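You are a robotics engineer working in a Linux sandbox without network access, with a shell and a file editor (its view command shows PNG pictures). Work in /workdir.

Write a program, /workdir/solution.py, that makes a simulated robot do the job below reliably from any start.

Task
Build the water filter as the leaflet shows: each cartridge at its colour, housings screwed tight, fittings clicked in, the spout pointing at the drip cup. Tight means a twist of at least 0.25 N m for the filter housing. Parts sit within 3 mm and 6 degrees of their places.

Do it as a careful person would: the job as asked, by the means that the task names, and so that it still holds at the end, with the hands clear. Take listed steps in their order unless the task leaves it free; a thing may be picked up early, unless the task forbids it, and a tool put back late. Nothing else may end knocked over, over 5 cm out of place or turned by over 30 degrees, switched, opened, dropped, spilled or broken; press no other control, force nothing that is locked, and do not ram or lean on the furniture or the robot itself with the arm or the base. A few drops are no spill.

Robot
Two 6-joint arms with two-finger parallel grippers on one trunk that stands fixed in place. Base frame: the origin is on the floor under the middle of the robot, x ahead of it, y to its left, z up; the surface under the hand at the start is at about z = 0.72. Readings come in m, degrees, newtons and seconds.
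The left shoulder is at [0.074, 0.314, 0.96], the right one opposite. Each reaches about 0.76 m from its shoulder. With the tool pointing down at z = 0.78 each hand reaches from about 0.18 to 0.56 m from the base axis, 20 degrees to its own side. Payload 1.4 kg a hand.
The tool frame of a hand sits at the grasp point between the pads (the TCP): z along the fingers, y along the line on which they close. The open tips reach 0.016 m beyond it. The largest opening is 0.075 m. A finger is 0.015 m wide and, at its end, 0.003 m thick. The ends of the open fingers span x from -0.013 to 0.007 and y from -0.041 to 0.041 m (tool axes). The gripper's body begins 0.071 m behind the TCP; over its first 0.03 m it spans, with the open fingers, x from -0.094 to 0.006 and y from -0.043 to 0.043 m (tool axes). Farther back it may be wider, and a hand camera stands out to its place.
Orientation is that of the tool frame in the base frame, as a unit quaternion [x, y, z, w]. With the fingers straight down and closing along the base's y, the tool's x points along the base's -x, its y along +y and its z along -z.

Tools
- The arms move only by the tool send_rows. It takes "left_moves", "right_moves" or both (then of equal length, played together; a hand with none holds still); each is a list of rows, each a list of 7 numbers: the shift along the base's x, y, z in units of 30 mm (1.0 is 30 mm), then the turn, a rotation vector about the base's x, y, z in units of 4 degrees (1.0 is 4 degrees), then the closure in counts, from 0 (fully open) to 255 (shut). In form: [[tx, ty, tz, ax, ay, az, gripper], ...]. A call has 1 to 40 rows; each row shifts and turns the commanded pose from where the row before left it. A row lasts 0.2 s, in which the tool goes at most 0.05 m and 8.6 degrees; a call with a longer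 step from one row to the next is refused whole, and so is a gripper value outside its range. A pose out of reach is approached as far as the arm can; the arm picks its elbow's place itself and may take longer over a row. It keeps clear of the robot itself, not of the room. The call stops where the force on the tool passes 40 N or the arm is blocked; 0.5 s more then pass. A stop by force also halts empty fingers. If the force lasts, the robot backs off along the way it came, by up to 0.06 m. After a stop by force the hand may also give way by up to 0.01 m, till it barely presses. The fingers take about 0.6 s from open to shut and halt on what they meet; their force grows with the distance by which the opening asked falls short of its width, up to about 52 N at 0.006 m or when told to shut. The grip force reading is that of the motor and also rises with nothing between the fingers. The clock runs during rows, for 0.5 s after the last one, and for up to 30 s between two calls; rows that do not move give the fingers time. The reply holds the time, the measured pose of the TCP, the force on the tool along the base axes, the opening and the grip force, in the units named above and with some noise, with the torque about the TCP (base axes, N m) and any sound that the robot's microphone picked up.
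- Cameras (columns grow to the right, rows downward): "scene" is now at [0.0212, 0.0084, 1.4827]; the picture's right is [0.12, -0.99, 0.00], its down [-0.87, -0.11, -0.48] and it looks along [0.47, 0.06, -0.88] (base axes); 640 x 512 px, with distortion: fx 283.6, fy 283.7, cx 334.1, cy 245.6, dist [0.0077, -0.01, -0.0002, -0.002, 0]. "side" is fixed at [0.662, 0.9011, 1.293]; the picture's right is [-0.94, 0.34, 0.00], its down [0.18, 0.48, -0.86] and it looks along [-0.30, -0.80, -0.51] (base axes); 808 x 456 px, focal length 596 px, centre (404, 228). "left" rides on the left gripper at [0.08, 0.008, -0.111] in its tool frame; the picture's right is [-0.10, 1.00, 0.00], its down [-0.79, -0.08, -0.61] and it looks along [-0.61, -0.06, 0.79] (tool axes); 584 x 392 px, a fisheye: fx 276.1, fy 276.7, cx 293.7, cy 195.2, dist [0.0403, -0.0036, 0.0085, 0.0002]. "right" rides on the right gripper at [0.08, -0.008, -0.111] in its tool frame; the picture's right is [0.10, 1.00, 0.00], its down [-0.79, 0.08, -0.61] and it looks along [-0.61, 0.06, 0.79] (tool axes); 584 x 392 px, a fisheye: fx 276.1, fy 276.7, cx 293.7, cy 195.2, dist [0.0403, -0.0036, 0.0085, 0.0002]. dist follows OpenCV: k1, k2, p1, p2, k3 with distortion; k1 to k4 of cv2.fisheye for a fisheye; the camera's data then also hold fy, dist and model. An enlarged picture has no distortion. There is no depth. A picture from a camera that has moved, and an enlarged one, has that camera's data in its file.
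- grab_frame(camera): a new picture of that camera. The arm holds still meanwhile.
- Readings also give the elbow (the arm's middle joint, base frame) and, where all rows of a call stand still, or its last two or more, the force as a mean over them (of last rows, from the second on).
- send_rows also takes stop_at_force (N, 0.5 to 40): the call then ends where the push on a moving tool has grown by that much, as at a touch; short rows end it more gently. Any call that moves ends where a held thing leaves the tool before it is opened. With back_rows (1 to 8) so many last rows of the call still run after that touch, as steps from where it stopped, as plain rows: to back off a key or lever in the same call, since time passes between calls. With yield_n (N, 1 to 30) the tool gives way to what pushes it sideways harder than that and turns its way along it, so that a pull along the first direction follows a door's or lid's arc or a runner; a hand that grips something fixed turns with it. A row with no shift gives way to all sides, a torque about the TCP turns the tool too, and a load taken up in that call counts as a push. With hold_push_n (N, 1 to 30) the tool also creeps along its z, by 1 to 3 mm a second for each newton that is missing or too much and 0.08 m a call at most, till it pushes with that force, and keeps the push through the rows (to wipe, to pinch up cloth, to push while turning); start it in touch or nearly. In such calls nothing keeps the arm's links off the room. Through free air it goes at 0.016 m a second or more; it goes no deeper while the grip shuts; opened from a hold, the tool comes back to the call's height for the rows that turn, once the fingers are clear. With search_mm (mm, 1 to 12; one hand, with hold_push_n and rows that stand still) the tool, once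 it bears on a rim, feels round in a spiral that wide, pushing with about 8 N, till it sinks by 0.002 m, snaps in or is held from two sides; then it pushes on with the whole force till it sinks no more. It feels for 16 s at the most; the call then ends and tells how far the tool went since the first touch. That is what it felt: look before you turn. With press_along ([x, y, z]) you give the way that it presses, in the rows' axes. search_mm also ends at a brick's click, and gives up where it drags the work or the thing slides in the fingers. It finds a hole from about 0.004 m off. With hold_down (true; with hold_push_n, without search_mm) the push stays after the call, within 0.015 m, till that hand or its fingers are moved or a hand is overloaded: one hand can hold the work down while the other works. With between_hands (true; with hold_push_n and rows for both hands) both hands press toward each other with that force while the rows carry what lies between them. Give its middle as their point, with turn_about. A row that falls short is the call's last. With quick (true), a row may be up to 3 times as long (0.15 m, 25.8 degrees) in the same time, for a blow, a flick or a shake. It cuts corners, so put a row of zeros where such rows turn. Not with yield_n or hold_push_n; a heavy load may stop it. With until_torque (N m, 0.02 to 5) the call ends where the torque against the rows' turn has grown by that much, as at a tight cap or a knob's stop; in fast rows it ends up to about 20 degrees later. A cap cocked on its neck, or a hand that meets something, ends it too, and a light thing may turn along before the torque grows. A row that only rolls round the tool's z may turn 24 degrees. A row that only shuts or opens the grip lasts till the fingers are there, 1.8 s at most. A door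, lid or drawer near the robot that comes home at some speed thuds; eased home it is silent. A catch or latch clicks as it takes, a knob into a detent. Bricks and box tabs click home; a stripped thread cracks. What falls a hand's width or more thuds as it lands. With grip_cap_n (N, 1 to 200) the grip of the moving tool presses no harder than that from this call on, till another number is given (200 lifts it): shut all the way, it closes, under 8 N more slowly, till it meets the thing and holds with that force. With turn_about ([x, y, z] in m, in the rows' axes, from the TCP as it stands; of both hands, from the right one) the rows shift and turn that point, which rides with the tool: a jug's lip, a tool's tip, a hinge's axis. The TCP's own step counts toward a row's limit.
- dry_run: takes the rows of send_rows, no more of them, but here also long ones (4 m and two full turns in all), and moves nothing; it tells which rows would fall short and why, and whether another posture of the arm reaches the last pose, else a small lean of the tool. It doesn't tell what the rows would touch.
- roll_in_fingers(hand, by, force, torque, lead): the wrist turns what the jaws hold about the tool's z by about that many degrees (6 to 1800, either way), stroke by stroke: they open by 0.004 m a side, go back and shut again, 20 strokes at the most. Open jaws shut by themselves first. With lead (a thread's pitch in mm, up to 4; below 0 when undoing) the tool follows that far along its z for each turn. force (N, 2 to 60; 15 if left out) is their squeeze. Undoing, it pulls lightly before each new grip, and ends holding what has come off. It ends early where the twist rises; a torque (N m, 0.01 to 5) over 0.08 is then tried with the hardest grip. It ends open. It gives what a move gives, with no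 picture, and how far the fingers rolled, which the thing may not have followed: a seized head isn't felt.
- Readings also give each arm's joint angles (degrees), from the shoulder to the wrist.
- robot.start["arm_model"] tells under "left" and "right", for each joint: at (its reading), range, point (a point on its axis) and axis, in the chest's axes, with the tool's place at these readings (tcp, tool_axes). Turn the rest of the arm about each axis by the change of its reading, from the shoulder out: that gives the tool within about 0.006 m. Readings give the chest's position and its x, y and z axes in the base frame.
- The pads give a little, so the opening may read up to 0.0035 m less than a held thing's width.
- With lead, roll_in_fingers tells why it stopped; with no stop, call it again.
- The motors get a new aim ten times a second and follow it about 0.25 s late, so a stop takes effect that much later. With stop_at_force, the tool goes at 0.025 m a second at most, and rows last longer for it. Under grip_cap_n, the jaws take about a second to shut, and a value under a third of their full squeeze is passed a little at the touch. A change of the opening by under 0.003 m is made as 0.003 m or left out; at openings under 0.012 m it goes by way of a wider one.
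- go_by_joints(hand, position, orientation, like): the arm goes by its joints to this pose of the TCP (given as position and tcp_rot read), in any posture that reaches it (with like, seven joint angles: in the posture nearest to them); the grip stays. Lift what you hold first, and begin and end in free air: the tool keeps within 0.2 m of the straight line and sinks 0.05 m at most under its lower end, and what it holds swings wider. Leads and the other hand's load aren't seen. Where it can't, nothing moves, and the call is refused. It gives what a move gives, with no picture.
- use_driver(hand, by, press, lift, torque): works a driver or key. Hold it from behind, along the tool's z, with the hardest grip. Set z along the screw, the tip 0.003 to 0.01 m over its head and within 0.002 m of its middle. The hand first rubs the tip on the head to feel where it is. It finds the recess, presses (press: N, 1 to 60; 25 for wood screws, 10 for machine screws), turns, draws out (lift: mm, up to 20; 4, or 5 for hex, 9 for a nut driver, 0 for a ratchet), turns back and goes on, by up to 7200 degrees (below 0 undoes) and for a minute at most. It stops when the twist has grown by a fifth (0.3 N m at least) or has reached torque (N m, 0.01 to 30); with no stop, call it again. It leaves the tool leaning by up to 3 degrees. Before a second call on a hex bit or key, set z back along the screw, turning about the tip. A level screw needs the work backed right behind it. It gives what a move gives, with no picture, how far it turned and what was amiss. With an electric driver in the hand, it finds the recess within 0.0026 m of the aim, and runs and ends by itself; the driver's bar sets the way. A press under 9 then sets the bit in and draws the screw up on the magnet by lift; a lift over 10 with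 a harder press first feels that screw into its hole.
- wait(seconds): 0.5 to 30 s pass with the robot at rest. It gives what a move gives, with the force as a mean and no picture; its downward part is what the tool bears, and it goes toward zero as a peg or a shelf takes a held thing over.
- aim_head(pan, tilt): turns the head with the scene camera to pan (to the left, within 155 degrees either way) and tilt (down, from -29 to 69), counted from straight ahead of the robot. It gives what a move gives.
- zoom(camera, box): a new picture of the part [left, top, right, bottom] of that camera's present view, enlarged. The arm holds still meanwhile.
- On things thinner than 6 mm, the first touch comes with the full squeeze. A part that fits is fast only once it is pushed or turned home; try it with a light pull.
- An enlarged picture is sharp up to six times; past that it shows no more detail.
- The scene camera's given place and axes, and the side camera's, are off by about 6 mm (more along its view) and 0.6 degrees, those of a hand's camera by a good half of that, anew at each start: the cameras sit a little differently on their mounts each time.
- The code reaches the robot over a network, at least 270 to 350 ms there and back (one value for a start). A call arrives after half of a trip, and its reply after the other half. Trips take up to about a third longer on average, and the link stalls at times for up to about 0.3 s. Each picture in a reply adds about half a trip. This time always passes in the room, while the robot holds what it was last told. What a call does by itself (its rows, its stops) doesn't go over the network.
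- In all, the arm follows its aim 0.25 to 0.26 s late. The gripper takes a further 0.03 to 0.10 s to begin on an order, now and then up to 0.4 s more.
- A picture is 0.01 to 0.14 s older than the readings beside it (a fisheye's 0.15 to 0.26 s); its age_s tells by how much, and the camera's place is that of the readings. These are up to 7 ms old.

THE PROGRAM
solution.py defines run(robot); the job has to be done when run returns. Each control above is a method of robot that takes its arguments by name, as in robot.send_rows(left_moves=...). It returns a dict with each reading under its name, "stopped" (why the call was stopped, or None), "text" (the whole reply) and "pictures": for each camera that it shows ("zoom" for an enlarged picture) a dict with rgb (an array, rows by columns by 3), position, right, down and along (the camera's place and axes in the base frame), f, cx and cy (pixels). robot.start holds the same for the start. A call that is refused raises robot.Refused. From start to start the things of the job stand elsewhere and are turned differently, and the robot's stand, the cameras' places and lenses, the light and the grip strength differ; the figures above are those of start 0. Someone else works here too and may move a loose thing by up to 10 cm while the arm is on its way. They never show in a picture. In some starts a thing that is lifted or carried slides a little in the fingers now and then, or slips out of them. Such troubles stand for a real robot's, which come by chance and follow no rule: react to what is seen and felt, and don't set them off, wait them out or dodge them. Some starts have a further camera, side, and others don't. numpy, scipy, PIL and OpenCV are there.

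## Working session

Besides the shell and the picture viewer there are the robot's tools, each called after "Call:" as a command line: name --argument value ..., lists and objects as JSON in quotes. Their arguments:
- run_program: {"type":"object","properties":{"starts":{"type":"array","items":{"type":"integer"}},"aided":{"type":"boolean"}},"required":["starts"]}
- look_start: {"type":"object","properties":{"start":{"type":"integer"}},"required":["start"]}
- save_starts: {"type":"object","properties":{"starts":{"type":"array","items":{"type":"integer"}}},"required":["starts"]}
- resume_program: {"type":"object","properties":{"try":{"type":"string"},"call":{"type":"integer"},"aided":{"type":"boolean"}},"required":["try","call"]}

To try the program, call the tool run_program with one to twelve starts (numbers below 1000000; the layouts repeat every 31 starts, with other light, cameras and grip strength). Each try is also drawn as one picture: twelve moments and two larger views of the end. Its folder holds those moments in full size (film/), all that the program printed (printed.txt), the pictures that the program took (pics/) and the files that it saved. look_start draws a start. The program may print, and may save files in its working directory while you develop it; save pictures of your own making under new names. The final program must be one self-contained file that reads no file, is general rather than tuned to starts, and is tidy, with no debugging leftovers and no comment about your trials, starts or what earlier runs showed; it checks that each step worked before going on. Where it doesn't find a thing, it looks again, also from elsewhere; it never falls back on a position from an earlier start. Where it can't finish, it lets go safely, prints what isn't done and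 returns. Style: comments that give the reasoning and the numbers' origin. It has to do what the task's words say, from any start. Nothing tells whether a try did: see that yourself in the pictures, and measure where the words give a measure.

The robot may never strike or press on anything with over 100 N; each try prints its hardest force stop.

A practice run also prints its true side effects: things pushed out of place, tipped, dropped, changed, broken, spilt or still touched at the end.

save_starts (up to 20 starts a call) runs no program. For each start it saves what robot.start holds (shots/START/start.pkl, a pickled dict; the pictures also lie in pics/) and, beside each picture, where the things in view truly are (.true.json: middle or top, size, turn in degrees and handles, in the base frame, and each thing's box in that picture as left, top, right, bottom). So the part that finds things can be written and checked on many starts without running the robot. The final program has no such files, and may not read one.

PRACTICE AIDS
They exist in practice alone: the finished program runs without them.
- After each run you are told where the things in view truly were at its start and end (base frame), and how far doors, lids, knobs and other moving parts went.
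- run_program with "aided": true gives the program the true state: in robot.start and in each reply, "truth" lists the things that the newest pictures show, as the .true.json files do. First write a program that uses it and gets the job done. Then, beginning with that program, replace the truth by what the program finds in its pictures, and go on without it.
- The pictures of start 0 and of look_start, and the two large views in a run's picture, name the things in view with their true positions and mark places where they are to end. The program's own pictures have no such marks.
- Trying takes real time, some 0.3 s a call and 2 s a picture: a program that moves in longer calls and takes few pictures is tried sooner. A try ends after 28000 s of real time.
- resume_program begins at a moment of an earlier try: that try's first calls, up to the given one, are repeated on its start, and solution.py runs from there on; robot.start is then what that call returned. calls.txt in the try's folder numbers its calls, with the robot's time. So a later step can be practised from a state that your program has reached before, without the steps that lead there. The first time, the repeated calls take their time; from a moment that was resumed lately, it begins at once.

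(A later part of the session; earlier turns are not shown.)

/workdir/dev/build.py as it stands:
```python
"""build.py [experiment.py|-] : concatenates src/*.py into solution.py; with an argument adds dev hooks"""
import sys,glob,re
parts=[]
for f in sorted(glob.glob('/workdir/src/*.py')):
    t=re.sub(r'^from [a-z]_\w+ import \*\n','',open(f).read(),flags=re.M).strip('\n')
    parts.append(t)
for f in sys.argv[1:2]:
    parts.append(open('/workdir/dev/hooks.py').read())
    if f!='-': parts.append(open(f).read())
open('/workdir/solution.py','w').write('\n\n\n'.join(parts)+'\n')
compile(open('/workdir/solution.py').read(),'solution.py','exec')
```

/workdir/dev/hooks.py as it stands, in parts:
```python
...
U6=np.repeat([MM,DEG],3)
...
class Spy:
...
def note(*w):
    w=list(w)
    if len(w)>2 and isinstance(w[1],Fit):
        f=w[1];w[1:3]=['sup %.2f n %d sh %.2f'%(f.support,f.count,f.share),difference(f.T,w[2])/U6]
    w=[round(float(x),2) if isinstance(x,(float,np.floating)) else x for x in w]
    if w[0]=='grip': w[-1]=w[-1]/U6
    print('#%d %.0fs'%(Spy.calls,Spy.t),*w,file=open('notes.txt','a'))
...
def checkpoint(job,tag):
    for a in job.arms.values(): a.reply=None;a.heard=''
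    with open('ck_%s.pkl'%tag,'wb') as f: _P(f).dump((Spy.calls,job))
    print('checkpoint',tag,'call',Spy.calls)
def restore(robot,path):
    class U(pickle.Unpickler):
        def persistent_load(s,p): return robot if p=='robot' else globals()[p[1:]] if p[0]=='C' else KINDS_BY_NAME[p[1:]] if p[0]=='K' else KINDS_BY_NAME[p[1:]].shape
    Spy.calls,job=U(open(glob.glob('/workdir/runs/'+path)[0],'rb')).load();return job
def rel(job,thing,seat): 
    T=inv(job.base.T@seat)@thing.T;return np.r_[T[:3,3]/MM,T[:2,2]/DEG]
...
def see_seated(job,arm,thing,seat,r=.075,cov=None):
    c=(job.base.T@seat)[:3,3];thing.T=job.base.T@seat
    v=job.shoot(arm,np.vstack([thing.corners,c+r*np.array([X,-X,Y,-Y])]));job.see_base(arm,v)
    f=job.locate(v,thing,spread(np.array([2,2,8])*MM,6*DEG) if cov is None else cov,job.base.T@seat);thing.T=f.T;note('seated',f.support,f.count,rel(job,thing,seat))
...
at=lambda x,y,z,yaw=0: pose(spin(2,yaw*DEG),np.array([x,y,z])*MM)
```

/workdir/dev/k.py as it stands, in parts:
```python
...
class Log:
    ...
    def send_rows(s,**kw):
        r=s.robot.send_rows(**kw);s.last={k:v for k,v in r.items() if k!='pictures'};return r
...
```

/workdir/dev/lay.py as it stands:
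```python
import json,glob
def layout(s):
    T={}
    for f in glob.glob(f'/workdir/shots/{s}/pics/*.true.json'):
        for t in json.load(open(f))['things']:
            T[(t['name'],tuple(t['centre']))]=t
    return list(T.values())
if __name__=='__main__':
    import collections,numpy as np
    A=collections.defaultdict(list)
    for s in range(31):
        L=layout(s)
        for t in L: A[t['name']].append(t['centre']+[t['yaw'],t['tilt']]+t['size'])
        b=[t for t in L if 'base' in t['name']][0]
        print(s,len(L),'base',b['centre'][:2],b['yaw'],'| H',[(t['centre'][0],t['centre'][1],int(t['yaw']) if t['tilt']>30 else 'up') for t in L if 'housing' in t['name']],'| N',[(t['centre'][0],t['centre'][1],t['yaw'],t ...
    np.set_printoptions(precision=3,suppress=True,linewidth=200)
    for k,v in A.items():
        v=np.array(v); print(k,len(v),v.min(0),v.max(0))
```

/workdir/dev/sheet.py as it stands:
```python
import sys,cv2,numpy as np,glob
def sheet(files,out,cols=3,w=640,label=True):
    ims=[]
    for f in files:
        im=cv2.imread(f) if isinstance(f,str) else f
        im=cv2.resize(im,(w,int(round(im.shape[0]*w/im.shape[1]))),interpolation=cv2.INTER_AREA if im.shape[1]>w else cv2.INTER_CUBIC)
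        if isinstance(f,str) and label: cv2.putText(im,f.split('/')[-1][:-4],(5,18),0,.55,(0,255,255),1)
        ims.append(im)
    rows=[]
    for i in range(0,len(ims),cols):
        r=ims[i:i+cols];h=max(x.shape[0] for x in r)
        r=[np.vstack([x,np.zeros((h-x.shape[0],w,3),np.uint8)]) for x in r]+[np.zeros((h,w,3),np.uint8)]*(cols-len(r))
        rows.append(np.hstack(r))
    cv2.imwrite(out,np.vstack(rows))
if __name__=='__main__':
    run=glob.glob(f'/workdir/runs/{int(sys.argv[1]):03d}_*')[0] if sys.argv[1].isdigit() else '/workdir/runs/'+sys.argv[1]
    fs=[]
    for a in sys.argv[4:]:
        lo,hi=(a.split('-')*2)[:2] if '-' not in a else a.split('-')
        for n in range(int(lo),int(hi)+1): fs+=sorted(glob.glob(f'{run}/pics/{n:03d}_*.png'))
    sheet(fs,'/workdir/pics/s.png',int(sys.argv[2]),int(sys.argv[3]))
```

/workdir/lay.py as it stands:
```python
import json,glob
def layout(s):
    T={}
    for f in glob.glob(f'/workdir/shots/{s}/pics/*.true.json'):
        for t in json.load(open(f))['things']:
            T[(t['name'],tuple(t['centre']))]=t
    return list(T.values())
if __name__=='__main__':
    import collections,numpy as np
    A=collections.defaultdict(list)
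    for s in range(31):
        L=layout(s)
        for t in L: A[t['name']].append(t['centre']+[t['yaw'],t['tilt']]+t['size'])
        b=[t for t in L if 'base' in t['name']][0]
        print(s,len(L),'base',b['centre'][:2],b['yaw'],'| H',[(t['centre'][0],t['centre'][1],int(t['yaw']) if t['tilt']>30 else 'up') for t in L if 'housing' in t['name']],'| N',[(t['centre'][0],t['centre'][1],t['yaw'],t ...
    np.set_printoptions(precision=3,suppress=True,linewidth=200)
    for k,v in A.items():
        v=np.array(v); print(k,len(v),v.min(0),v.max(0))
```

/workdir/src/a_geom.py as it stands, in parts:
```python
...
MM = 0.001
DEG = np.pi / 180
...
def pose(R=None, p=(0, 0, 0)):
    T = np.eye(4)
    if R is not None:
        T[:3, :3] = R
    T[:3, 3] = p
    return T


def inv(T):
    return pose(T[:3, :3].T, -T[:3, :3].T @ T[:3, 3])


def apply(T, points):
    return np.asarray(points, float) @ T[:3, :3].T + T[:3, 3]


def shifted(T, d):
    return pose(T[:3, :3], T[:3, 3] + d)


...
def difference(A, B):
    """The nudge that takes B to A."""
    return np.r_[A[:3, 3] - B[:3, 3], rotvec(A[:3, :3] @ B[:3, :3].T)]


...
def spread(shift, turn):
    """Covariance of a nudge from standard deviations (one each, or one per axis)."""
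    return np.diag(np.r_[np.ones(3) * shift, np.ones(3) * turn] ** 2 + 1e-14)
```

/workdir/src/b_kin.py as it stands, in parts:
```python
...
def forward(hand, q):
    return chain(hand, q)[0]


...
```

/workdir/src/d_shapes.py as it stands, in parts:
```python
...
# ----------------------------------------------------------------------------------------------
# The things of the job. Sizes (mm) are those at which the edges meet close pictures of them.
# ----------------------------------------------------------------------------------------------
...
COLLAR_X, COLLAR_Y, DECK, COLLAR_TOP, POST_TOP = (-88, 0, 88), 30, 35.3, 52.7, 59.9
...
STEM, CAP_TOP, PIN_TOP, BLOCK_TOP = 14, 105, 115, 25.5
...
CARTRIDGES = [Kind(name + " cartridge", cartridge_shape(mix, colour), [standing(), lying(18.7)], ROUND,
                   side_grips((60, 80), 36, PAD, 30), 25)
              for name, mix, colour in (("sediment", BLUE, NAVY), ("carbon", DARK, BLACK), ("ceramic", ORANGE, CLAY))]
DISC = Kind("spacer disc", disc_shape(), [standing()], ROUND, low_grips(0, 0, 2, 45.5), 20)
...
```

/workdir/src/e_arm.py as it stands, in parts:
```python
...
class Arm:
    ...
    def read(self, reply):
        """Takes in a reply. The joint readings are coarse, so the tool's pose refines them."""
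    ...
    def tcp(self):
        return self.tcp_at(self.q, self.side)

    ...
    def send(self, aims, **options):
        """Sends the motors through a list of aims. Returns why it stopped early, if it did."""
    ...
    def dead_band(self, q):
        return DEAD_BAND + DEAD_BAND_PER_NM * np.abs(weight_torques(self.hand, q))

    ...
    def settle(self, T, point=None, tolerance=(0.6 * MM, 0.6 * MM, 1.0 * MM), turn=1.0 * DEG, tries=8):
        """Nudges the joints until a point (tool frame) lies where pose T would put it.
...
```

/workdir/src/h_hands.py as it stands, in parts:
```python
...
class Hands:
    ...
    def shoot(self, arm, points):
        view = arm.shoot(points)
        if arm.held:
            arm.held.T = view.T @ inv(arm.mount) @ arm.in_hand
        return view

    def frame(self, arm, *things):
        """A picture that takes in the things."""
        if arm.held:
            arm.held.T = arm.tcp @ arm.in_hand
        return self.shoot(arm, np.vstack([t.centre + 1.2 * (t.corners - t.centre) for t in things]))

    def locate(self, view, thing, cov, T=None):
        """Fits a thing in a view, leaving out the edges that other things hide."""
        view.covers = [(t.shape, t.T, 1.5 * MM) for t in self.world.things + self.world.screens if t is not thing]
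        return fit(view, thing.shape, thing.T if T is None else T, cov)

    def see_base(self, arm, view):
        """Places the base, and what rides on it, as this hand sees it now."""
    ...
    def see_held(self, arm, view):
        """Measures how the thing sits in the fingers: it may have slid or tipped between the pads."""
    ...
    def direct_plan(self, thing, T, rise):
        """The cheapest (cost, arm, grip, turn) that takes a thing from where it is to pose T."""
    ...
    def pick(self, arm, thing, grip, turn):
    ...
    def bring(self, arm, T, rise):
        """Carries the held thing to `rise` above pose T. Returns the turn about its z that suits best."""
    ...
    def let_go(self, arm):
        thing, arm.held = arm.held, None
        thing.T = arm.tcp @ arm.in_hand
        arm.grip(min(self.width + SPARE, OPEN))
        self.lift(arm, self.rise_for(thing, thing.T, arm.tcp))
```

```bash
cd /workdir && cut -c1-170 runs/017_start0/notes.txt | head -130
```

```text
#116 0s PLAN sediment cartridge 1.05 right 43 26
#120 192s pick sup 0.82 n 151 sh 1.00 [ 0.34  1.26  2.15  1.39 -0.13 -0.01]
#130 206s grip 35.8 24.4 [-0.01  0.1   0.48  0.39 -0.07  0.11]
#132 208s held sup 0.69 n 107 sh 0.73 [-0.69 -2.44  0.29 -3.29  0.92  0.01]
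#134 212s held sup 0.76 n 105 sh 0.71 [ 0.5   0.14 -0.1  -0.2  -0.29 -0.07]
#134 212s base sup 0.83 n 88 sh 0.20 [ 1.27  0.58 -1.21  0.26 -0.4   0.62]
#134 212s rel [ 2.25 -3.36 42.46 -1.3   0.83] [0. 0.]
#139 217s held sup 0.82 n 105 sh 0.71 [ 0.1   0.04  0.1   0.17 -0.29  0.01]
#139 217s base sup 0.69 n 86 sh 0.20 [-0.21 -0.29  0.06 -0.02 -0.09  0.24]
#139 217s rel [-0.91  1.27 30.07  0.62 -0.77] [0. 0.]
#145 224s settled 1 [-0.02 -0.07 25.05  0.16 -0.54] [ 0.4 -0.2  0.6]
#146 225s  nudge [-2.65  1.51 25.72  0.96 -1.02] [ 0.7 -0.3 -0.9]
#147 226s  nudge [-0.89  0.59 22.41  0.41 -0.75] [-0.5 -1.2  2. ]
#148 227s  nudge [-0.75  0.44 21.66  0.37 -0.7 ] [-1.5 -1.4  2.6]
#152 231s held sup 0.81 n 105 sh 0.71 [-0.24 -0.15 -0.04 -0.2   0.27 -0.01]
#152 231s base sup 0.74 n 84 sh 0.19 [-0.28 -0.44  0.29 -0.05 -0.16 -0.38]
#152 231s rel [-0.39 -0.58 27.98 -0.1   0.48] [0. 0.]
#156 235s settled 1 [-0.07 -0.08 25.18  0.12  0.15] [-2.4 -2.4  2.3]
#157 236s  nudge [-0.31  1.09 22.65  0.31 -0.04] [3.  2.5 1.4]
#158 238s  nudge [-0.37 -0.11 20.53  0.4   0.22] [-4.7 -5.4  4.6]
#159 239s  at [ 0.22 -0.45  1.1  -0.21  0.3 ] [-3.  -5.3  2.6]
#160 239s held sup 0.72 n 64 sh 0.44 [-0.59 -0.36 -0.85  0.3  -0.48  0.03]
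#160 239s base sup 0.74 n 62 sh 0.17 [-0.17  0.09 -0.2  -0.02  0.08  0.08]
#160 239s rel [ 0.77 -0.36  0.76  0.12 -0.27] [0. 0.]
#163 244s base sup 0.93 n 57 sh 0.13 [ 1.34  0.21 -0.38  0.3  -0.11  0.32]
#163 244s seated 0.82 108 [ 0.72 -0.51  0.19 -0.92  1.06]
#163 244s PLAN carbon cartridge 1.04 left 43 12
#167 254s pick sup 0.85 n 152 sh 1.00 [-0.08  1.41  0.77  0.95 -1.3   0.02]
#173 262s grip 36.3 25.8 [ 0.46  0.46 -0.52 -0.18 -0.   -0.06]
#175 265s held sup 0.75 n 109 sh 0.73 [-2.86 -1.37 -0.71 -2.37  3.91  0.08]
#179 272s held sup 0.74 n 105 sh 0.70 [ 0.53  0.01 -0.06 -0.02 -0.29 -0.01]
#179 272s base sup 0.91 n 135 sh 0.31 [-0.83  0.14  0.71 -0.34 -0.01 -0.34]
#179 272s rel [-4.31 -1.87 43.09  1.49  1.32] [0. 0.]
#183 277s held sup 0.74 n 105 sh 0.70 [-0.    0.02  0.07 -0.   -0.04 -0.01]
#183 277s base sup 0.83 n 140 sh 0.34 [-1.62  0.43  0.37  0.06 -0.01 -0.24]
#183 277s rel [-0.51  1.88 28.12  0.06  0.03] [0. 0.]
#191 286s settled 0 [-0.33 -0.79 24.49  0.03  0.67] [-2.7  2.6  1.2]
#192 286s  nudge [ 0.23  1.47 23.27  0.07  0.04] [-1.1 -0.6  3.8]
#193 288s  nudge [ 0.6   1.76 22.99 -0.04 -0.08] [-3.3  2.7  3.2]
#194 288s  nudge [ 0.23  1.55 22.13  0.01 -0.03] [-3.7  2.4  4.9]
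#199 293s held sup 0.74 n 106 sh 0.71 [-0.74  0.04 -0.05  0.06  0.47  0.01]
#199 293s base sup 0.80 n 147 sh 0.35 [ 0.44  0.11 -0.58  0.    0.03  0.11]
#199 293s rel [-0.27 -1.46 28.31  0.29  0.61] [0. 0.]
#207 302s settled 0 [-0.97 -0.89 23.9   0.33  0.28] [ 0.  -0.4 -2.1]
#208 303s  nudge [ 0.83  1.51 23.88 -0.3  -0.45] [ 1.6 -1.7 -1.2]
#209 304s  nudge [ 0.52  1.2  23.   -0.16 -0.38] [-2.6  1.5  4.7]
#210 305s  nudge [ 0.78  1.82 22.41 -0.33 -0.59] [-4.1  2.3  5.2]
#214 308s held sup 0.76 n 106 sh 0.71 [-0.63  0.01  0.07  0.01  0.4  -0.  ]
#214 308s base sup 0.83 n 138 sh 0.33 [-0.16 -0.38  0.14  0.    0.04 -0.11]
#214 308s rel [-0.35  0.25 29.64  0.1   0.5 ] [0. 0.]
#222 317s settled 0 [ 0.05 -0.41 24.37  0.05  0.4 ] [ 2.  -0.8 -1.9]
#223 318s  nudge [ 0.89  1.72 23.95 -0.41 -0.46] [-4.9  4.   3.7]
#224 319s  nudge [ 1.27  2.53 23.57 -0.62 -0.68] [-2.2  1.   4.1]
#225 320s  nudge [ 1.55  2.76 23.28 -0.72 -0.75] [-1.3  1.9  5.3]
#230 324s held sup 0.76 n 105 sh 0.70 [ 0.19  0.1  -0.    0.11 -0.2   0.01]
#230 324s base sup 0.83 n 144 sh 0.35 [-0.14  0.38 -0.07 -0.   -0.02  0.1 ]
#230 324s rel [-0.55  0.1  28.31  0.42  0.21] [0. 0.]
#238 333s settled 0 [-1.14 -1.87 23.62  0.4   0.35] [ 1.1  0.9 -2. ]
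#239 334s  nudge [-0.68 -0.85 20.6   0.19  0.09] [-0.7  0.9  3.1]
#240 336s  at [-0.22 -1.49  0.82  0.17  0.42] [-2.9  0.8  2.9]
#241 336s held sup 0.78 n 64 sh 0.43 [-0.07 -0.1  -1.7   0.03 -2.03 -0.05]
#241 336s base sup 0.70 n 69 sh 0.21 [ 0.23  0.42 -0.12 -0.16 -0.21 -0.62]
#241 336s rel [ 0.17 -0.59 -0.14  0.47 -1.37] [0. 0.]
#244 340s base sup 0.94 n 48 sh 0.11 [ 0.45 -1.17 -0.06  0.05 -0.12  0.4 ]
#244 340s seated 0.83 108 [ 0.27 -1.82  0.32 -0.04  1.08]
#244 340s PLAN ceramic cartridge 1.32 left 41 30
#247 345s pick sup 0.83 n 184 sh 1.00 [-1.    1.65  1.02  0.7  -0.86  0.01]
#253 354s grip 36.5 24.8 [ 0.78 -0.37 -0.51 -0.32 -0.27  0.06]
#255 356s held sup 0.79 n 116 sh 0.76 [ 0.61  0.65 -1.23  1.23 -0.93  0.14]
#258 363s held sup 0.84 n 115 sh 0.76 [-0.19  0.08 -0.1   0.2   0.39 -0.01]
#258 363s base sup 0.86 n 98 sh 0.22 [ 0.17  0.02  0.67 -0.16 -0.04  0.15]
#258 363s rel [-8.56 -8.09 37.69  1.73  2.46] [0. 0.]
#267 373s held sup 0.86 n 115 sh 0.76 [ 0.03 -0.02 -0.13  0.15  0.14  0.01]
#267 373s base sup 0.85 n 74 sh 0.17 [ 0.43  1.   -0.04 -0.14 -0.15  0.06]
#267 373s rel [ 1.41  0.56 29.01  0.15  0.34] [0. 0.]
#274 380s settled 1 [ 0.03  0.14 24.99  0.59  0.48] [ 2.9 -1.7 -3. ]
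#275 382s  nudge [-0.35 -0.   20.08  0.18 -0.32] [ 4.6 -2.2 -1.4]
#276 384s  at [ 0.69 -1.43  1.18 -0.1   0.15] [ 0.5 -2.1  2. ]
#277 384s held sup 0.79 n 73 sh 0.49 [-2.22  1.52 -0.55  1.18  1.77 -0.04]
#277 384s base sup 0.92 n 60 sh 0.14 [-0.33 -0.99 -1.46 -0.18 -0.2  -0.56]
#277 384s rel [-1.44 -1.77  2.41  1.14  2.23] [0. 0.]
#280 388s base sup 0.83 n 102 sh 0.23 [-0.65 -0.22  1.26  0.23  0.11  0.46]
#280 388s seated 0.8 145 [-0.5  -1.14  0.01  0.25  1.04]
#280 388s PLAN spacer disc 1.07 left 6 32
#284 395s pick sup 0.84 n 95 sh 1.00 [ 3.41 -0.18 -0.92  0.16  0.64  0.02]
#290 403s grip 44.6 18.8 [-0.39  0.76 -0.94  0.36  0.14  0.08]
#292 406s held sup 0.89 n 72 sh 0.81 [-0.36  0.73 -0.12 -0.16  0.38  0.02]
#295 413s held sup 0.90 n 68 sh 0.76 [ 1.54  0.2  -0.54  0.05 -0.28 -0.  ]
#295 413s base sup 1.00 n 123 sh 0.27 [-0.11  1.35 -0.07 -0.04  0.   -0.21]
#295 413s mate sup 0.61 n 145 sh 0.80 [-0.16  0.57  0.12  1.24  0.04 -0.  ]
#295 413s rel [ 1.83 -0.66 31.02  0.51  0.57] [0.8  1.68]
#297 415s held sup 0.88 n 68 sh 0.76 [-0.44  0.    0.17  0.05  0.22  0.  ]
#297 415s base sup 0.98 n 121 sh 0.27 [-0.13 -0.28 -0.38  0.03 -0.01  0.  ]
#297 415s mate sup 0.66 n 120 sh 0.65 [-0.1   0.09  0.09  0.   -0.05 -0.  ]
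#297 415s rel [ 1.06  0.94 13.75 -0.16  0.85] [0.74 1.46]
#300 419s settled 1 [ 0.09  0.16 10.4  -0.18 -0.05] [ 2.4 -0.4 -1.5]
#301 420s  nudge [ 0.21  0.65  7.95 -0.15  0.01] [-5.8  1.9  1.2]
#302 421s  nudge [-0.2  -0.38  3.14  0.02  0.59] [ 2.7 -0.7  0.8]
#303 421s held sup 0.88 n 68 sh 0.76 [ 0.12 -0.01  0.03  0.02  0.15 -0.  ]
#303 421s base sup 0.95 n 117 sh 0.26 [-0.36 -0.49  0.17  0.02  0.03 -0.04]
#303 421s mate sup 0.85 n 98 sh 0.53 [-0.65 -0.02 -0.15  0.01 -0.54 -0.  ]
#303 421s rel [ 0.43  1.67  3.32 -0.    0.75] [ 0.97 -0.33]
#306 425s base sup 0.81 n 27 sh 0.06 [ 1.68  0.5   0.04 -0.11  0.   -0.15]
#306 425s seated 1.0 60 [ 0.28  2.43 -0.52  0.08  1.5 ]
#306 425s PLAN spacer disc 0.73 right 6 0
#310 433s pick sup 0.82 n 93 sh 1.00 [ 3.42  0.8   0.32 -0.58  0.3  -0.  ]
#316 440s grip 44.6 20.0 [ 0.88 -0.59 -0.55  0.13 -0.26  0.08]
#318 443s held sup 0.81 n 72 sh 0.82 [ 0.79 -0.54  0.06  0.63 -0.61  0.03]
#321 451s held sup 0.90 n 71 sh 0.78 [-0.33 -0.19  0.16 -0.5   0.95 -0.02]
#321 451s base sup 0.89 n 159 sh 0.36 [-0.98 -1.2   0.93  0.16  0.46  0.24]
#321 451s mate sup 0.67 n 144 sh 0.79 [ 0.14 -1.59 -0.24 -0.05 -0.26  0.01]
#321 451s rel [ 1.35 -0.99 30.75 -1.13  0.75] [ 1.22 -0.77]
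#325 455s held sup 0.86 n 70 sh 0.77 [-0.27 -0.2   0.14 -0.05  0.09 -0.  ]
#325 455s base sup 0.75 n 118 sh 0.29 [-0.58 -0.66  0.9  -0.01  0.07 -0.09]
#325 455s mate sup 0.68 n 117 sh 0.64 [-0.58 -1.39 -1.17  0.74 -0.9  -0.02]
#325 455s rel [ 0.6   1.15 10.04  0.02 -0.02] [ 3.24 -4.42]
#333 464s settled 0 [ 0.36  0.02 12.01 -0.22  0.96] [3.7 3.2 0.9]
#334 465s  nudge [ 0.82 -0.95  4.28 -0.68  1.51] [-4.3 -3.6  0.9]
#335 467s  at [-0.91  0.71  3.57 -0.2  -0.07] [5.3 5.9 2.5]
#336 467s held sup 0.87 n 71 sh 0.78 [-0.22 -0.18  0.09  0.14 -0.07  0.  ]
#336 467s base sup 0.56 n 108 sh 0.26 [-1.49 -1.22  0.09  0.08 -0.03  0.21]
#336 467s mate sup 0.54 n 92 sh 0.50 [ 0.96 -0.58  0.74 -0.42  0.56  0.03]
#336 467s rel [ 2.    0.31 -5.65 -0.63  0.22] [-0.5  -5.98]
#337 469s REPLY None {"right joints allow a turn about the tool's z of": [120.0, -120.0], 'heard': 'thud'}
#339 471s base sup 0.56 n 43 sh 0.10 [-2.18 -0.86  2.41  0.24 -0.03  0.35]
#339 471s seated 0.05 93 [ 0.18  0.34 -2.79 -9.3   1.08]
#339 471s PLAN spacer disc 1.45 right 6 34
#343 479s pick sup 0.81 n 94 sh 1.00 [ 2.25 -1.61  0.47  0.27  0.76  0.  ]
#349 487s grip 44.6 18.5 [ 1.23  0.11 -0.29  0.03 -0.61  0.1 ]
#351 489s held sup 0.82 n 74 sh 0.83 [ 1.41  0.19  0.28 -0.43 -0.61 -0.02]
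```

View /workdir/pics/leaf.png

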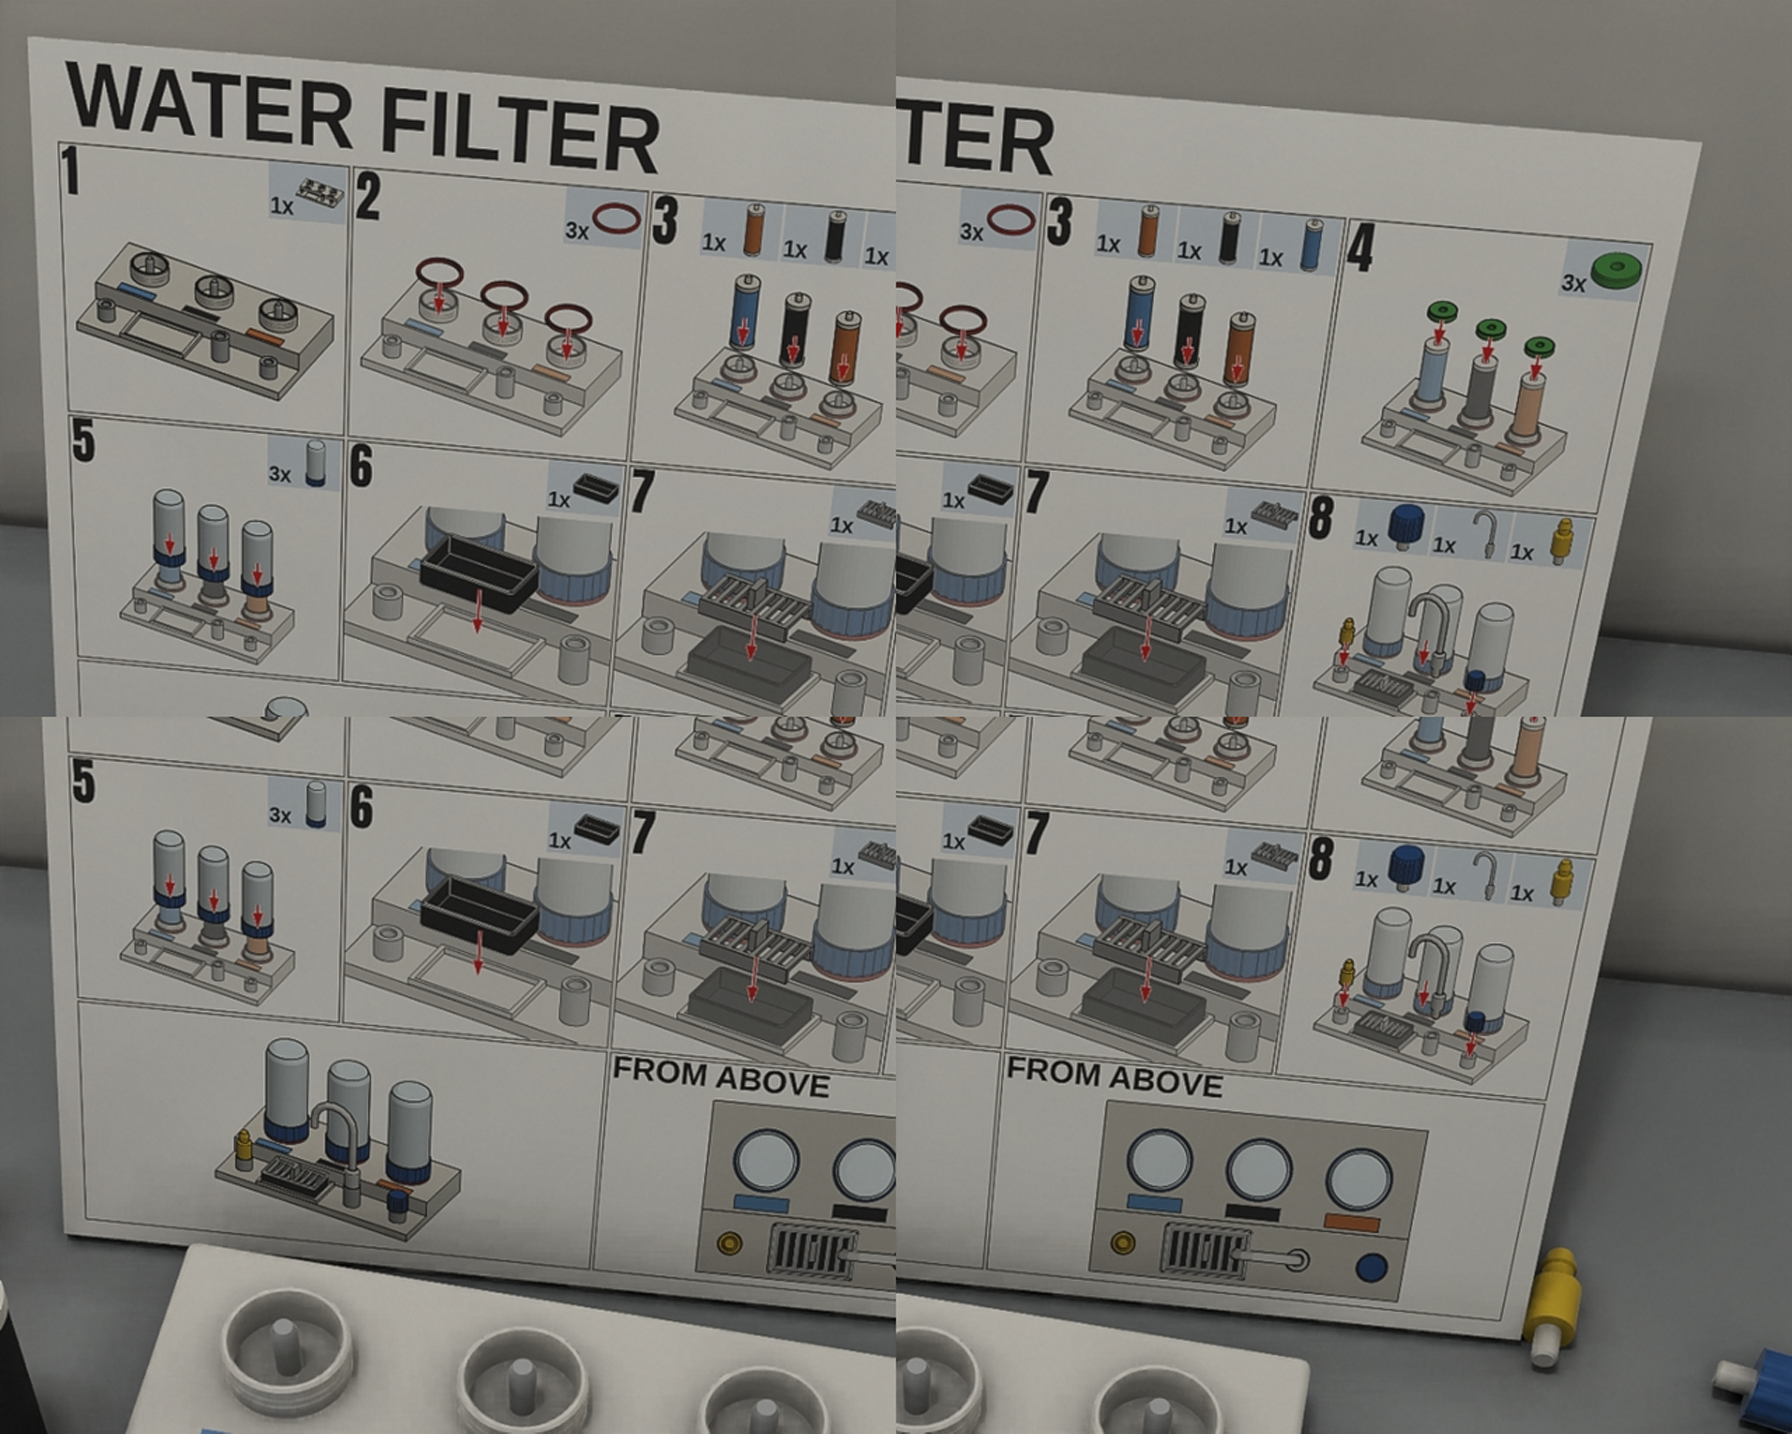

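```bash
cd /workdir && python3 dev/lay.py | cut -c1-260; cat dev/util.py
```

```text
0 16 base [0.483, 0.079] -94.0 | H [(0.355, 0.361, 'up'), (0.463, 0.343, 'up'), (0.663, 0.407, -4)] | N [(0.606, -0.161, 82.0, 90)]
1 16 base [0.418, 0.067] -96.0 | H [(0.276, 0.451, 134), (0.5, 0.264, 'up'), (0.479, 0.426, 38)] | N [(0.493, -0.258, -42.0, 90)]
2 16 base [0.451, 0.015] -96.0 | H [(0.296, 0.381, 133), (0.431, 0.346, -101), (0.57, 0.324, -153)] | N [(0.522, -0.404, -20.0, 90)]
3 16 base [0.414, 0.078] -88.0 | H [(0.276, 0.451, 171), (0.417, 0.376, -81), (0.556, 0.358, -108)] | N [(0.345, -0.134, 48.0, 90)]
4 16 base [0.41, 0.01] -90.0 | H [(0.312, 0.31, 'up'), (0.395, 0.292, 'up'), (0.608, 0.324, 27)] | N [(0.412, -0.231, 111.0, 90)]
5 16 base [0.46, 0.01] -90.0 | H [(0.322, 0.329, 5), (0.531, 0.407, -175), (0.511, 0.325, 'up')] | N [(0.375, -0.159, 47.0, 90)]
6 16 base [0.398, 0.049] -98.0 | H [(0.249, 0.466, 101), (0.387, 0.417, -163), (0.549, 0.428, -140)] | N [(0.579, -0.193, -70.0, 90)]
7 16 base [0.438, 0.061] -87.0 | H [(0.268, 0.372, -111), (0.377, 0.358, 'up'), (0.599, 0.384, 84)] | N [(0.446, -0.164, -68.0, 90)]
8 16 base [0.436, 0.059] -88.0 | H [(0.298, 0.434, 124), (0.432, 0.404, -94), (0.547, 0.396, 69)] | N [(0.332, -0.034, 157.0, 90)]
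9 16 base [0.461, -0.053] 90.0 | H [(0.298, 0.361, 80), (0.415, 0.228, 'up'), (0.577, 0.299, -155)] | N [(0.358, -0.495, -9.0, 90)]
10 16 base [0.46, 0.01] -90.0 | H [(0.265, 0.256, 'up'), (0.409, 0.392, 168), (0.604, 0.347, 166)] | N [(0.589, -0.335, 109.0, 90)]
11 16 base [0.463, 0.017] -90.0 | H [(0.334, 0.381, -158), (0.479, 0.38, -130), (0.628, 0.362, -40)] | N [(0.517, -0.303, -120.0, 79)]
12 16 base [0.487, -0.012] 92.0 | H [(0.302, 0.391, 99), (0.443, 0.305, 'up'), (0.535, 0.308, 11)] | N [(0.452, -0.38, 158.0, 90)]
13 16 base [0.413, -0.031] -82.0 | H [(0.27, 0.309, 163), (0.397, 0.339, 33), (0.529, 0.342, 152)] | N [(0.329, -0.198, 171.0, 90)]
14 16 base [0.419, 0.07] -93.0 | H [(0.321, 0.357, 'up'), (0.438, 0.385, 45), (0.652, 0.349, -154)] | N [(0.249, -0.228, 152.0, 90)]
15 16 base [0.485, 0.077] -95.0 | H [(0.366, 0.425, 80), (0.461, 0.39, 'up'), (0.684, 0.355, -58)] | N [(0.228, -0.038, -152.0, 90)]
16 16 base [0.456, 0.07] 76.0 | H [(0.359, 0.374, 94), (0.529, 0.32, 'up'), (0.52, 0.433, 28)] | N [(0.543, -0.235, 79.0, 90)]
17 16 base [0.484, -0.049] -95.0 | H [(0.33, 0.363, 58), (0.452, 0.35, 'up'), (0.648, 0.356, 142)] | N [(0.294, -0.268, 178.0, 90)]
18 16 base [0.427, 0.036] -87.0 | H [(0.31, 0.366, 28), (0.443, 0.305, 'up'), (0.476, 0.389, 124)] | N [(0.501, -0.35, 95.0, 90)]
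19 16 base [0.439, 0.046] -93.0 | H [(0.304, 0.324, 65), (0.4, 0.325, 'up'), (0.595, 0.371, -50)] | N [(0.186, 0.004, -127.0, 90)]
20 16 base [0.463, 0.066] -88.0 | H [(0.364, 0.441, -162), (0.502, 0.445, 60), (0.622, 0.298, -140)] | N [(0.362, -0.188, 12.0, 90)]
21 16 base [0.459, -0.012] -86.0 | H [(0.319, 0.269, -90), (0.409, 0.363, 135), (0.615, 0.315, 8)] | N [(0.233, -0.228, -103.0, 90)]
22 16 base [0.473, 0.02] -81.0 | H [(0.336, 0.367, -103), (0.473, 0.396, 162), (0.633, 0.306, -6)] | N [(0.463, -0.175, -41.0, 90)]
23 16 base [0.428, 0.017] -88.0 | H [(0.397, 0.377, 14), (0.464, 0.296, 'up'), (0.554, 0.364, 100)] | N [(0.177, -0.264, 41.0, 90)]
24 16 base [0.494, 0.014] -92.0 | H [(0.326, 0.335, 2), (0.443, 0.305, 'up'), (0.6, 0.316, 108)] | N [(0.515, -0.214, -120.0, 90)]
25 16 base [0.477, -0.008] -90.0 | H [(0.352, 0.337, 'up'), (0.442, 0.339, -55), (0.606, 0.343, -69)] | N [(0.228, 0.015, -62.0, 90)]
26 16 base [0.443, 0.01] -91.0 | H [(0.411, 0.399, -20), (0.426, 0.295, 'up'), (0.57, 0.376, 103)] | N [(0.323, -0.385, 114.0, 90)]
27 16 base [0.437, 0.043] -90.0 | H [(0.252, 0.436, 116), (0.413, 0.364, 149), (0.609, 0.411, -74)] | N [(0.446, -0.183, 16.0, 90)]
28 16 base [0.475, 0.0] -93.0 | H [(0.356, 0.394, -38), (0.432, 0.292, 'up'), (0.599, 0.284, -167)] | N [(0.427, -0.355, 35.0, 90)]
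29 16 base [0.491, 0.032] -92.0 | H [(0.317, 0.303, 'up'), (0.443, 0.305, 'up'), (0.528, 0.358, 42)] | N [(0.299, -0.374, 153.0, 90)]
30 16 base [0.404, 0.041] -86.0 | H [(0.235, 0.39, -106), (0.388, 0.42, 12), (0.528, 0.388, 136)] | N [(0.418, -0.308, -110.0, 90)]
water filter base 31 [  0.398  -0.053   0.75  -98.      0.      0.28    0.16    0.06 ] [ 0.494  0.079  0.75  92.     0.     0.28   0.16   0.06 ]
seal ring 93 [   0.21    -0.133    0.734 -101.       0.       0.057    0.057    0.004] [  0.339   0.213   0.734 -80.      0.      0.057   0.057   0.004]
sediment cartridge 31 [   0.216    0.195    0.777 -175.       0.       0.037    0.037    0.115] [  0.44    0.33    0.777 180.      0.      0.037   0.037   0.115]
spacer disc 93 [   0.202   -0.474    0.725 -177.       0.       0.046    0.046    0.01 ] [  0.683  -0.035   0.725 168.      0.      0.046   0.046   0.01 ]
carbon cartridge 31 [   0.329    0.143    0.777 -165.       0.       0.037    0.037    0.115] [  0.558   0.326   0.777 178.      0.      0.037   0.037   0.115]
ceramic cartridge 31 [   0.458    0.184    0.777 -162.       0.       0.037    0.037    0.115] [  0.66    0.36    0.777 172.      0.      0.037   0.037   0.115]
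drip cup 31 [   0.215   -0.249    0.73  -172.       0.       0.078    0.049    0.02 ] [  0.364  -0.082   0.73  173.      0.      0.078   0.049   0.02 ]
drip grid 31 [   0.206    0.159    0.733 -168.       0.       0.07     0.041    0.026] [  0.469   0.417   0.733 178.      0.      0.07    0.041   0.026]
filter housing 93 [   0.235    0.228    0.748 -175.       0.       0.058    0.058    0.13 ] [  0.684   0.466   0.785 171.     91.      0.058   0.058   0.13 ]
inlet nipple 31 [   0.177   -0.495    0.73  -152.      79.       0.02     0.02     0.052] [  0.606   0.015   0.74  178.     90.      0.02    0.02    0.052]
import sys,pickle,glob,time
sys.path[:0]=['/workdir/src','/workdir/dev']
from c_fit import *
from sheet import sheet
import k as K
np.set_printoptions(precision=3,suppress=True,linewidth=200)
def campose(p): 
    R=np.array([p['right'],p['down'],p['along']]).T;u,_,v=np.linalg.svd(R);return pose(u@v,p['position'])
def draw(view,items,scale=1,crop=None):
    im=cv2.resize(view.rgb[...,::-1].copy(),None,fx=scale,fy=scale,interpolation=cv2.INTER_CUBIC)
    for it in items:
        shape,T=it[:2]
        o=Outline(view,shape,T,most=2000)
        if o.count==0: continue
        gap,clear=o.match(2*o.grain)
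        for u,g,c in zip(o.pixels,gap,clear):
            col=it[2] if len(it)>2 else (0,255,0) if abs(g)<1.2*o.grain and c>.25 else (255,0,255)
            cv2.circle(im,tuple((((u+.5)*scale-.5)*16).astype(int).tolist()),14,col,-1,cv2.LINE_AA,4)
    if crop is not None:
        u=np.vstack([Outline(view,it[0],it[1]).pixels for it in items])*scale
        if len(u):
            c=(u.min(0)+u.max(0))/2;h=(u.max(0)-u.min(0)).max()/2*crop+8
            im=cv2.getRectSubPix(im,(int(2*h),int(2*h)),(float(int(c[0]))+.5,float(int(c[1]))+.5))
    return im
def bundle(make,params,obs,rounds=(8,6,4,3,2,2),fixed=(),verbose=True):
    "obs: list of [view,T,cov]; fits shape params (dict) and poses"
    names=[k for k in params if k not in fixed];params=dict(params);priors=[o[1] for o in obs]
    for reach in rounds:
        shape=make(params);alts=[];eps=[]
        for k in names:
            for e in (.02,-.02):
                a=make({**params,k:params[k]+e})
                if a.rows.shape==shape.rows.shape and a.flanks.shape==shape.flanks.shape: break
            alts.append(a);eps.append(e)
        H=np.eye(len(names))*0.05;g=np.zeros(len(names));sup=[]
        for o,T0 in zip(obs,priors):
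            view,T,cov=o[:3];info=np.linalg.inv(cov)
            for it in range(2):
                ol=Outline(view,shape,T,most=3000);gap,clear=ol.match(reach)
                J=np.einsum('ni,nia->na',ol.normal,ol.motion);w=clear/(1+(gap/(.35*reach))**2)
                A=(J.T*w)@J+info;d=np.linalg.solve(A,(J.T*w)@gap-info@difference(T,T0))
                if it==0: T=nudged(T,d)
            eye=apply(inv(T),view.eye)
            Jp=np.stack([((view.project(apply(T,a.seen_from(eye)[0][ol.index]))-ol.pixels)*ol.normal).sum(1)/e for a,e in zip(alts,eps)],1)
            Bm=(J.T*w)@Jp;H+=(Jp.T*w)@Jp-Bm.T@np.linalg.solve(A,Bm);g+=(Jp.T*w)@gap-Bm.T@d
            o[1]=nudged(T,d);sup.append(((np.abs(gap)<1.2)&(clear>.25)).mean())
        dp=np.linalg.solve(H,g)
        for k_,x in zip(names,dp): params[k_]+=float(x)
        if verbose: print(reach,np.mean(sup).round(3),np.min(sup).round(2),{k:round(v,2) for k,v in params.items()} if reach==rounds[-1] else '')
    return params
def truthpose(t,zoff=None):
    R=rot(Z*t['yaw']*DEG)@rot(X*t['tilt']*DEG);return pose(R,np.array(t['centre'])-R@[0,0,t['size'][2]/2])
def V(d): 
    v=View(d['pic'],d['T']);return v
def ortho(view,o,u,w,ur,wr,px=600,step=10,gain=1.3):
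    "picture of plane o+a*u+b*w (mm ranges), b upward"
    s=px/max(ur[1]-ur[0],wr[1]-wr[0]);a=ur[0]+(np.arange(px)+.5)/s;b=wr[1]-(np.arange(px)+.5)/s
    P=np.asarray(o)+(a[None,:,None]*np.asarray(u)+b[:,None,None]*np.asarray(w))*MM
    im=cv2.remap(view.rgb[...,::-1].copy(),view.project(P).astype(np.float32),None,cv2.INTER_CUBIC)
    im=(255*(im/255.)**(1/gain)).astype(np.uint8);g=im.copy()
    for k in range(int(np.ceil(ur[0]/step)),int(ur[1]//step)+1):
        x=int(round((k*step-ur[0])*s-.5));cv2.line(g,(x,0),(x,px),(255,255,0),1);cv2.putText(im,str(k*step),(x-8,px-4),0,.36,(0,255,255),1);cv2.putText(g,str(k*step),(x-8,px-4),0,.36,(0,255,255),1)
    for k in range(int(np.ceil(wr[0]/step)),int(wr[1]//step)+1):
        y=int(round((wr[1]-k*step)*s-.5));cv2.line(g,(0,y),(px,y),(255,255,0),1);cv2.putText(im,str(k*step),(1,y+4),0,.36,(0,255,255),1);cv2.putText(g,str(k*step),(1,y+4),0,.36,(0,255,255),1)
    return cv2.addWeighted(im,.65,g,.35,0)
def side(view,o,axis,*a,**k):
    axis=unit(axis);u=unit(np.cross(axis,view.eye-o));return ortho(view,o,u,axis,*a,**k)
def flat(view,o,yaw,*a,**k): R=rot(Z*yaw*DEG);return ortho(view,o,R[:,0],R[:,1],*a,**k)
def tri(views,pix):
    A=np.zeros((3,3));b=np.zeros(3)
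    for v,p in zip(views,pix): d=unit(v.rays(p));M=np.eye(3)-np.outer(d,d);A+=M;b+=M@v.eye
    return np.linalg.solve(A,b)
def closeups():
    L=pickle.load(open('/workdir/runs/012_start0/log.pkl','rb'));C={}
    for d in L['close']: v=V(d);v.doubt=d['doubt'];C.setdefault(d['name'],[]).append(v)
    return L,C
```

```bash
cd /workdir && cat > dev/x6.py <<'EOF'
def brief(r): return {a:b for a,b in r.items() if not a.startswith(('left_','right_','chest','head','time','text','pictures','truth'))}
def run(robot):
    robot=Spy(robot);job=restore(robot,'017_start0/ck_carts.pkl');of=lambda k:[t for t in job.world.things if t.kind is k]
    for x,k,thing,off in zip(COLLAR_X,CARTRIDGES,of(DISC)[::-1],([0,0,0],[3,0,0],[0,-3,0])):
        mate=of(k)[0];seat=at(x,COLLAR_Y,DECK+CAP_TOP);rise=.035
        cost,arm,grip,turn=job.direct_plan(thing,job.base.T@seat,rise+.01);note('PLAN',cost,arm.hand,thing.kind.grips.index(grip),turn)
        job.pick(arm,thing,grip,turn);job.see_held(arm,job.frame(arm,thing))
        S=job.bring(arm,job.base.T@seat,rise);mseat=at(x,COLLAR_Y,DECK)
        def look():
            arm.held.T=arm.tcp@arm.in_hand;c=apply(job.base.T,[x,0,DECK]*np.array(MM))
            v=job.shoot(arm,np.vstack([arm.held.corners,c+.1*np.array([X,-X,Y,-Y])]));job.see_held(arm,v);job.see_base(arm,v)
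            f=job.locate(v,mate,spread(np.array([.7,.7,.5])*MM,1.2*DEG),job.base.T@mseat);mate.T=f.T;note('mate',f.support,rel(job,mate,mseat))
            return pose(job.base.T[:3,:3],apply(f.T,Z*CAP_TOP*MM))
        top=look()
        goal=lambda up,off=np.zeros(3): shifted(top@S,Z*up+off)@inv(arm.in_hand)
        def state(tag): T=arm.tcp@arm.in_hand;note(tag,(T[:3,3]-top[:3,3])/MM,T[:2,2]/DEG,arm.force)
        arm.settle(goal(.025),arm.in_hand[:3,3],(1.5*MM,1.5*MM,2*MM));top=look()
        arm.settle(goal(.014,np.array(off)*MM),arm.in_hand[:3,3],(1*MM,1*MM,1.5*MM));state('above')
        r=robot.send_rows(**{arm.hand+'_moves':[[0]*6+[arm.closure]]*2},hold_push_n=3,search_mm=5,press_along=[0,0,-1]);arm.read(r);arm.aim=arm.q;note(brief(r));state('searched')
        arm.send([arm.aim]*2);state('still')
        look()
        job.let_go(arm);see_seated(job,arm,thing,seat,.1);job.mounted.append(thing)
        band=arm.dead_band(arm.q)*[1,-1,1,-1,-1,1];a=arm.aim
        arm.send([a+band*A for A in (3,-2.8,2.6,-2.4,2.2,-2,1.8,-1.6,1.4,-1.2,1,-.5,0)]);note('dither',(arm.q-a)/DEG,difference(forward(arm.hand,arm.q),forward(arm.hand,a))/U6)
    checkpoint(job,'discs')
EOF
python3 dev/build.py dev/x6.py
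```

```text
(no output)
```

Call:
resume_program --try "017_start0" --call 280

```text
start 0: the program crashed; ended at 497 s after 59 calls; force stops 0; side effects: none; picture: runs/020_start0/film.png
truly, at the start (base frame, m): water filter base middle [0.483, 0.079, 0.75], turned -94.0 degrees; seal ring middle [0.312, 0.158, 0.734], turned -81.0 degrees; sediment cartridge middle [0.304, 0.233, 0.777], turned 176.0 degrees; spacer disc middle [0.322, -0.364, 0.725], turned -51.0 degrees; seal ring middle [0.326, 0.071, 0.734], turned -81.0 degrees; carbon cartridge middle [0.484, 0.269, 0.777], turned -87.0 degrees; spacer disc middle [0.408, -0.328, 0.725], turned 30.0 degrees; seal ring middle [0.339, -0.015, 0.734], turned -81.0 degrees; ceramic cartridge middle [0.578, 0.317, 0.777], turned 89.0 degrees; spacer disc middle [0.502, -0.12, 0.725], turned 43.0 degrees; drip cup middle [0.264, -0.138, 0.73], turned -113.0 degrees; drip grid middle [0.282, 0.417, 0.733], turned 81.0 degrees; filter housing middle [0.355, 0.361, 0.785], turned -84.0 degrees; filter housing middle [0.463, 0.343, 0.785], turned -71.0 degrees; filter housing middle [0.663, 0.407, 0.748], turned -4.0 degrees; inlet nipple middle [0.606, -0.161, 0.73], turned 82.0 degrees
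truly, at the end (base frame, m): water filter base middle [0.483, 0.079, 0.75], turned -94.0 degrees; seal ring middle [0.52, 0.164, 0.758], turned 169.0 degrees; sediment cartridge middle [0.519, 0.164, 0.813], turned 126.0 degrees; spacer disc middle [0.322, -0.364, 0.725], turned -51.0 degrees; seal ring middle [0.513, 0.075, 0.758], turned -27.0 degrees; carbon cartridge middle [0.512, 0.076, 0.813], turned -115.0 degrees; spacer disc middle [0.513, 0.076, 0.866], turned 36.0 degrees; seal ring middle [0.506, -0.011, 0.758], turned -161.0 degrees; ceramic cartridge middle [0.505, -0.011, 0.813], turned 25.0 degrees; spacer disc middle [0.52, 0.164, 0.866], turned 47.0 degrees; drip cup middle [0.264, -0.138, 0.73], turned -113.0 degrees; drip grid middle [0.282, 0.417, 0.733], turned 81.0 degrees; filter housing middle [0.355, 0.361, 0.785], turned -84.0 degrees; filter housing middle [0.463, 0.343, 0.785], turned -71.0 degrees; filter housing middle [0.663, 0.407, 0.748], turned -4.0 degrees; inlet nipple middle [0.606, -0.161, 0.73], turned 82.0 degrees
Traceback (most recent call last):
  File "solution.py", line 1515, in run
    job.let_go(arm);see_seated(job,arm,thing,seat,.1);job.mounted.append(thing)
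                    ~~~~~~~~~~^^^^^^^^^^^^^^^^^^^^^^^
  File "solution.py", line 1455, in see_seated
    v=job.shoot(arm,np.vstack([thing.corners,c+r*np.array([X,-X,Y,-Y])]));job.see_base(arm,v)
                                                                          ~~~~~~~~~~~~^^^^^^^
  File "solution.py", line 1292, in see_base
    raise Trouble("the base is not where it was")
<run_path>.Trouble: the base is not where it was
```

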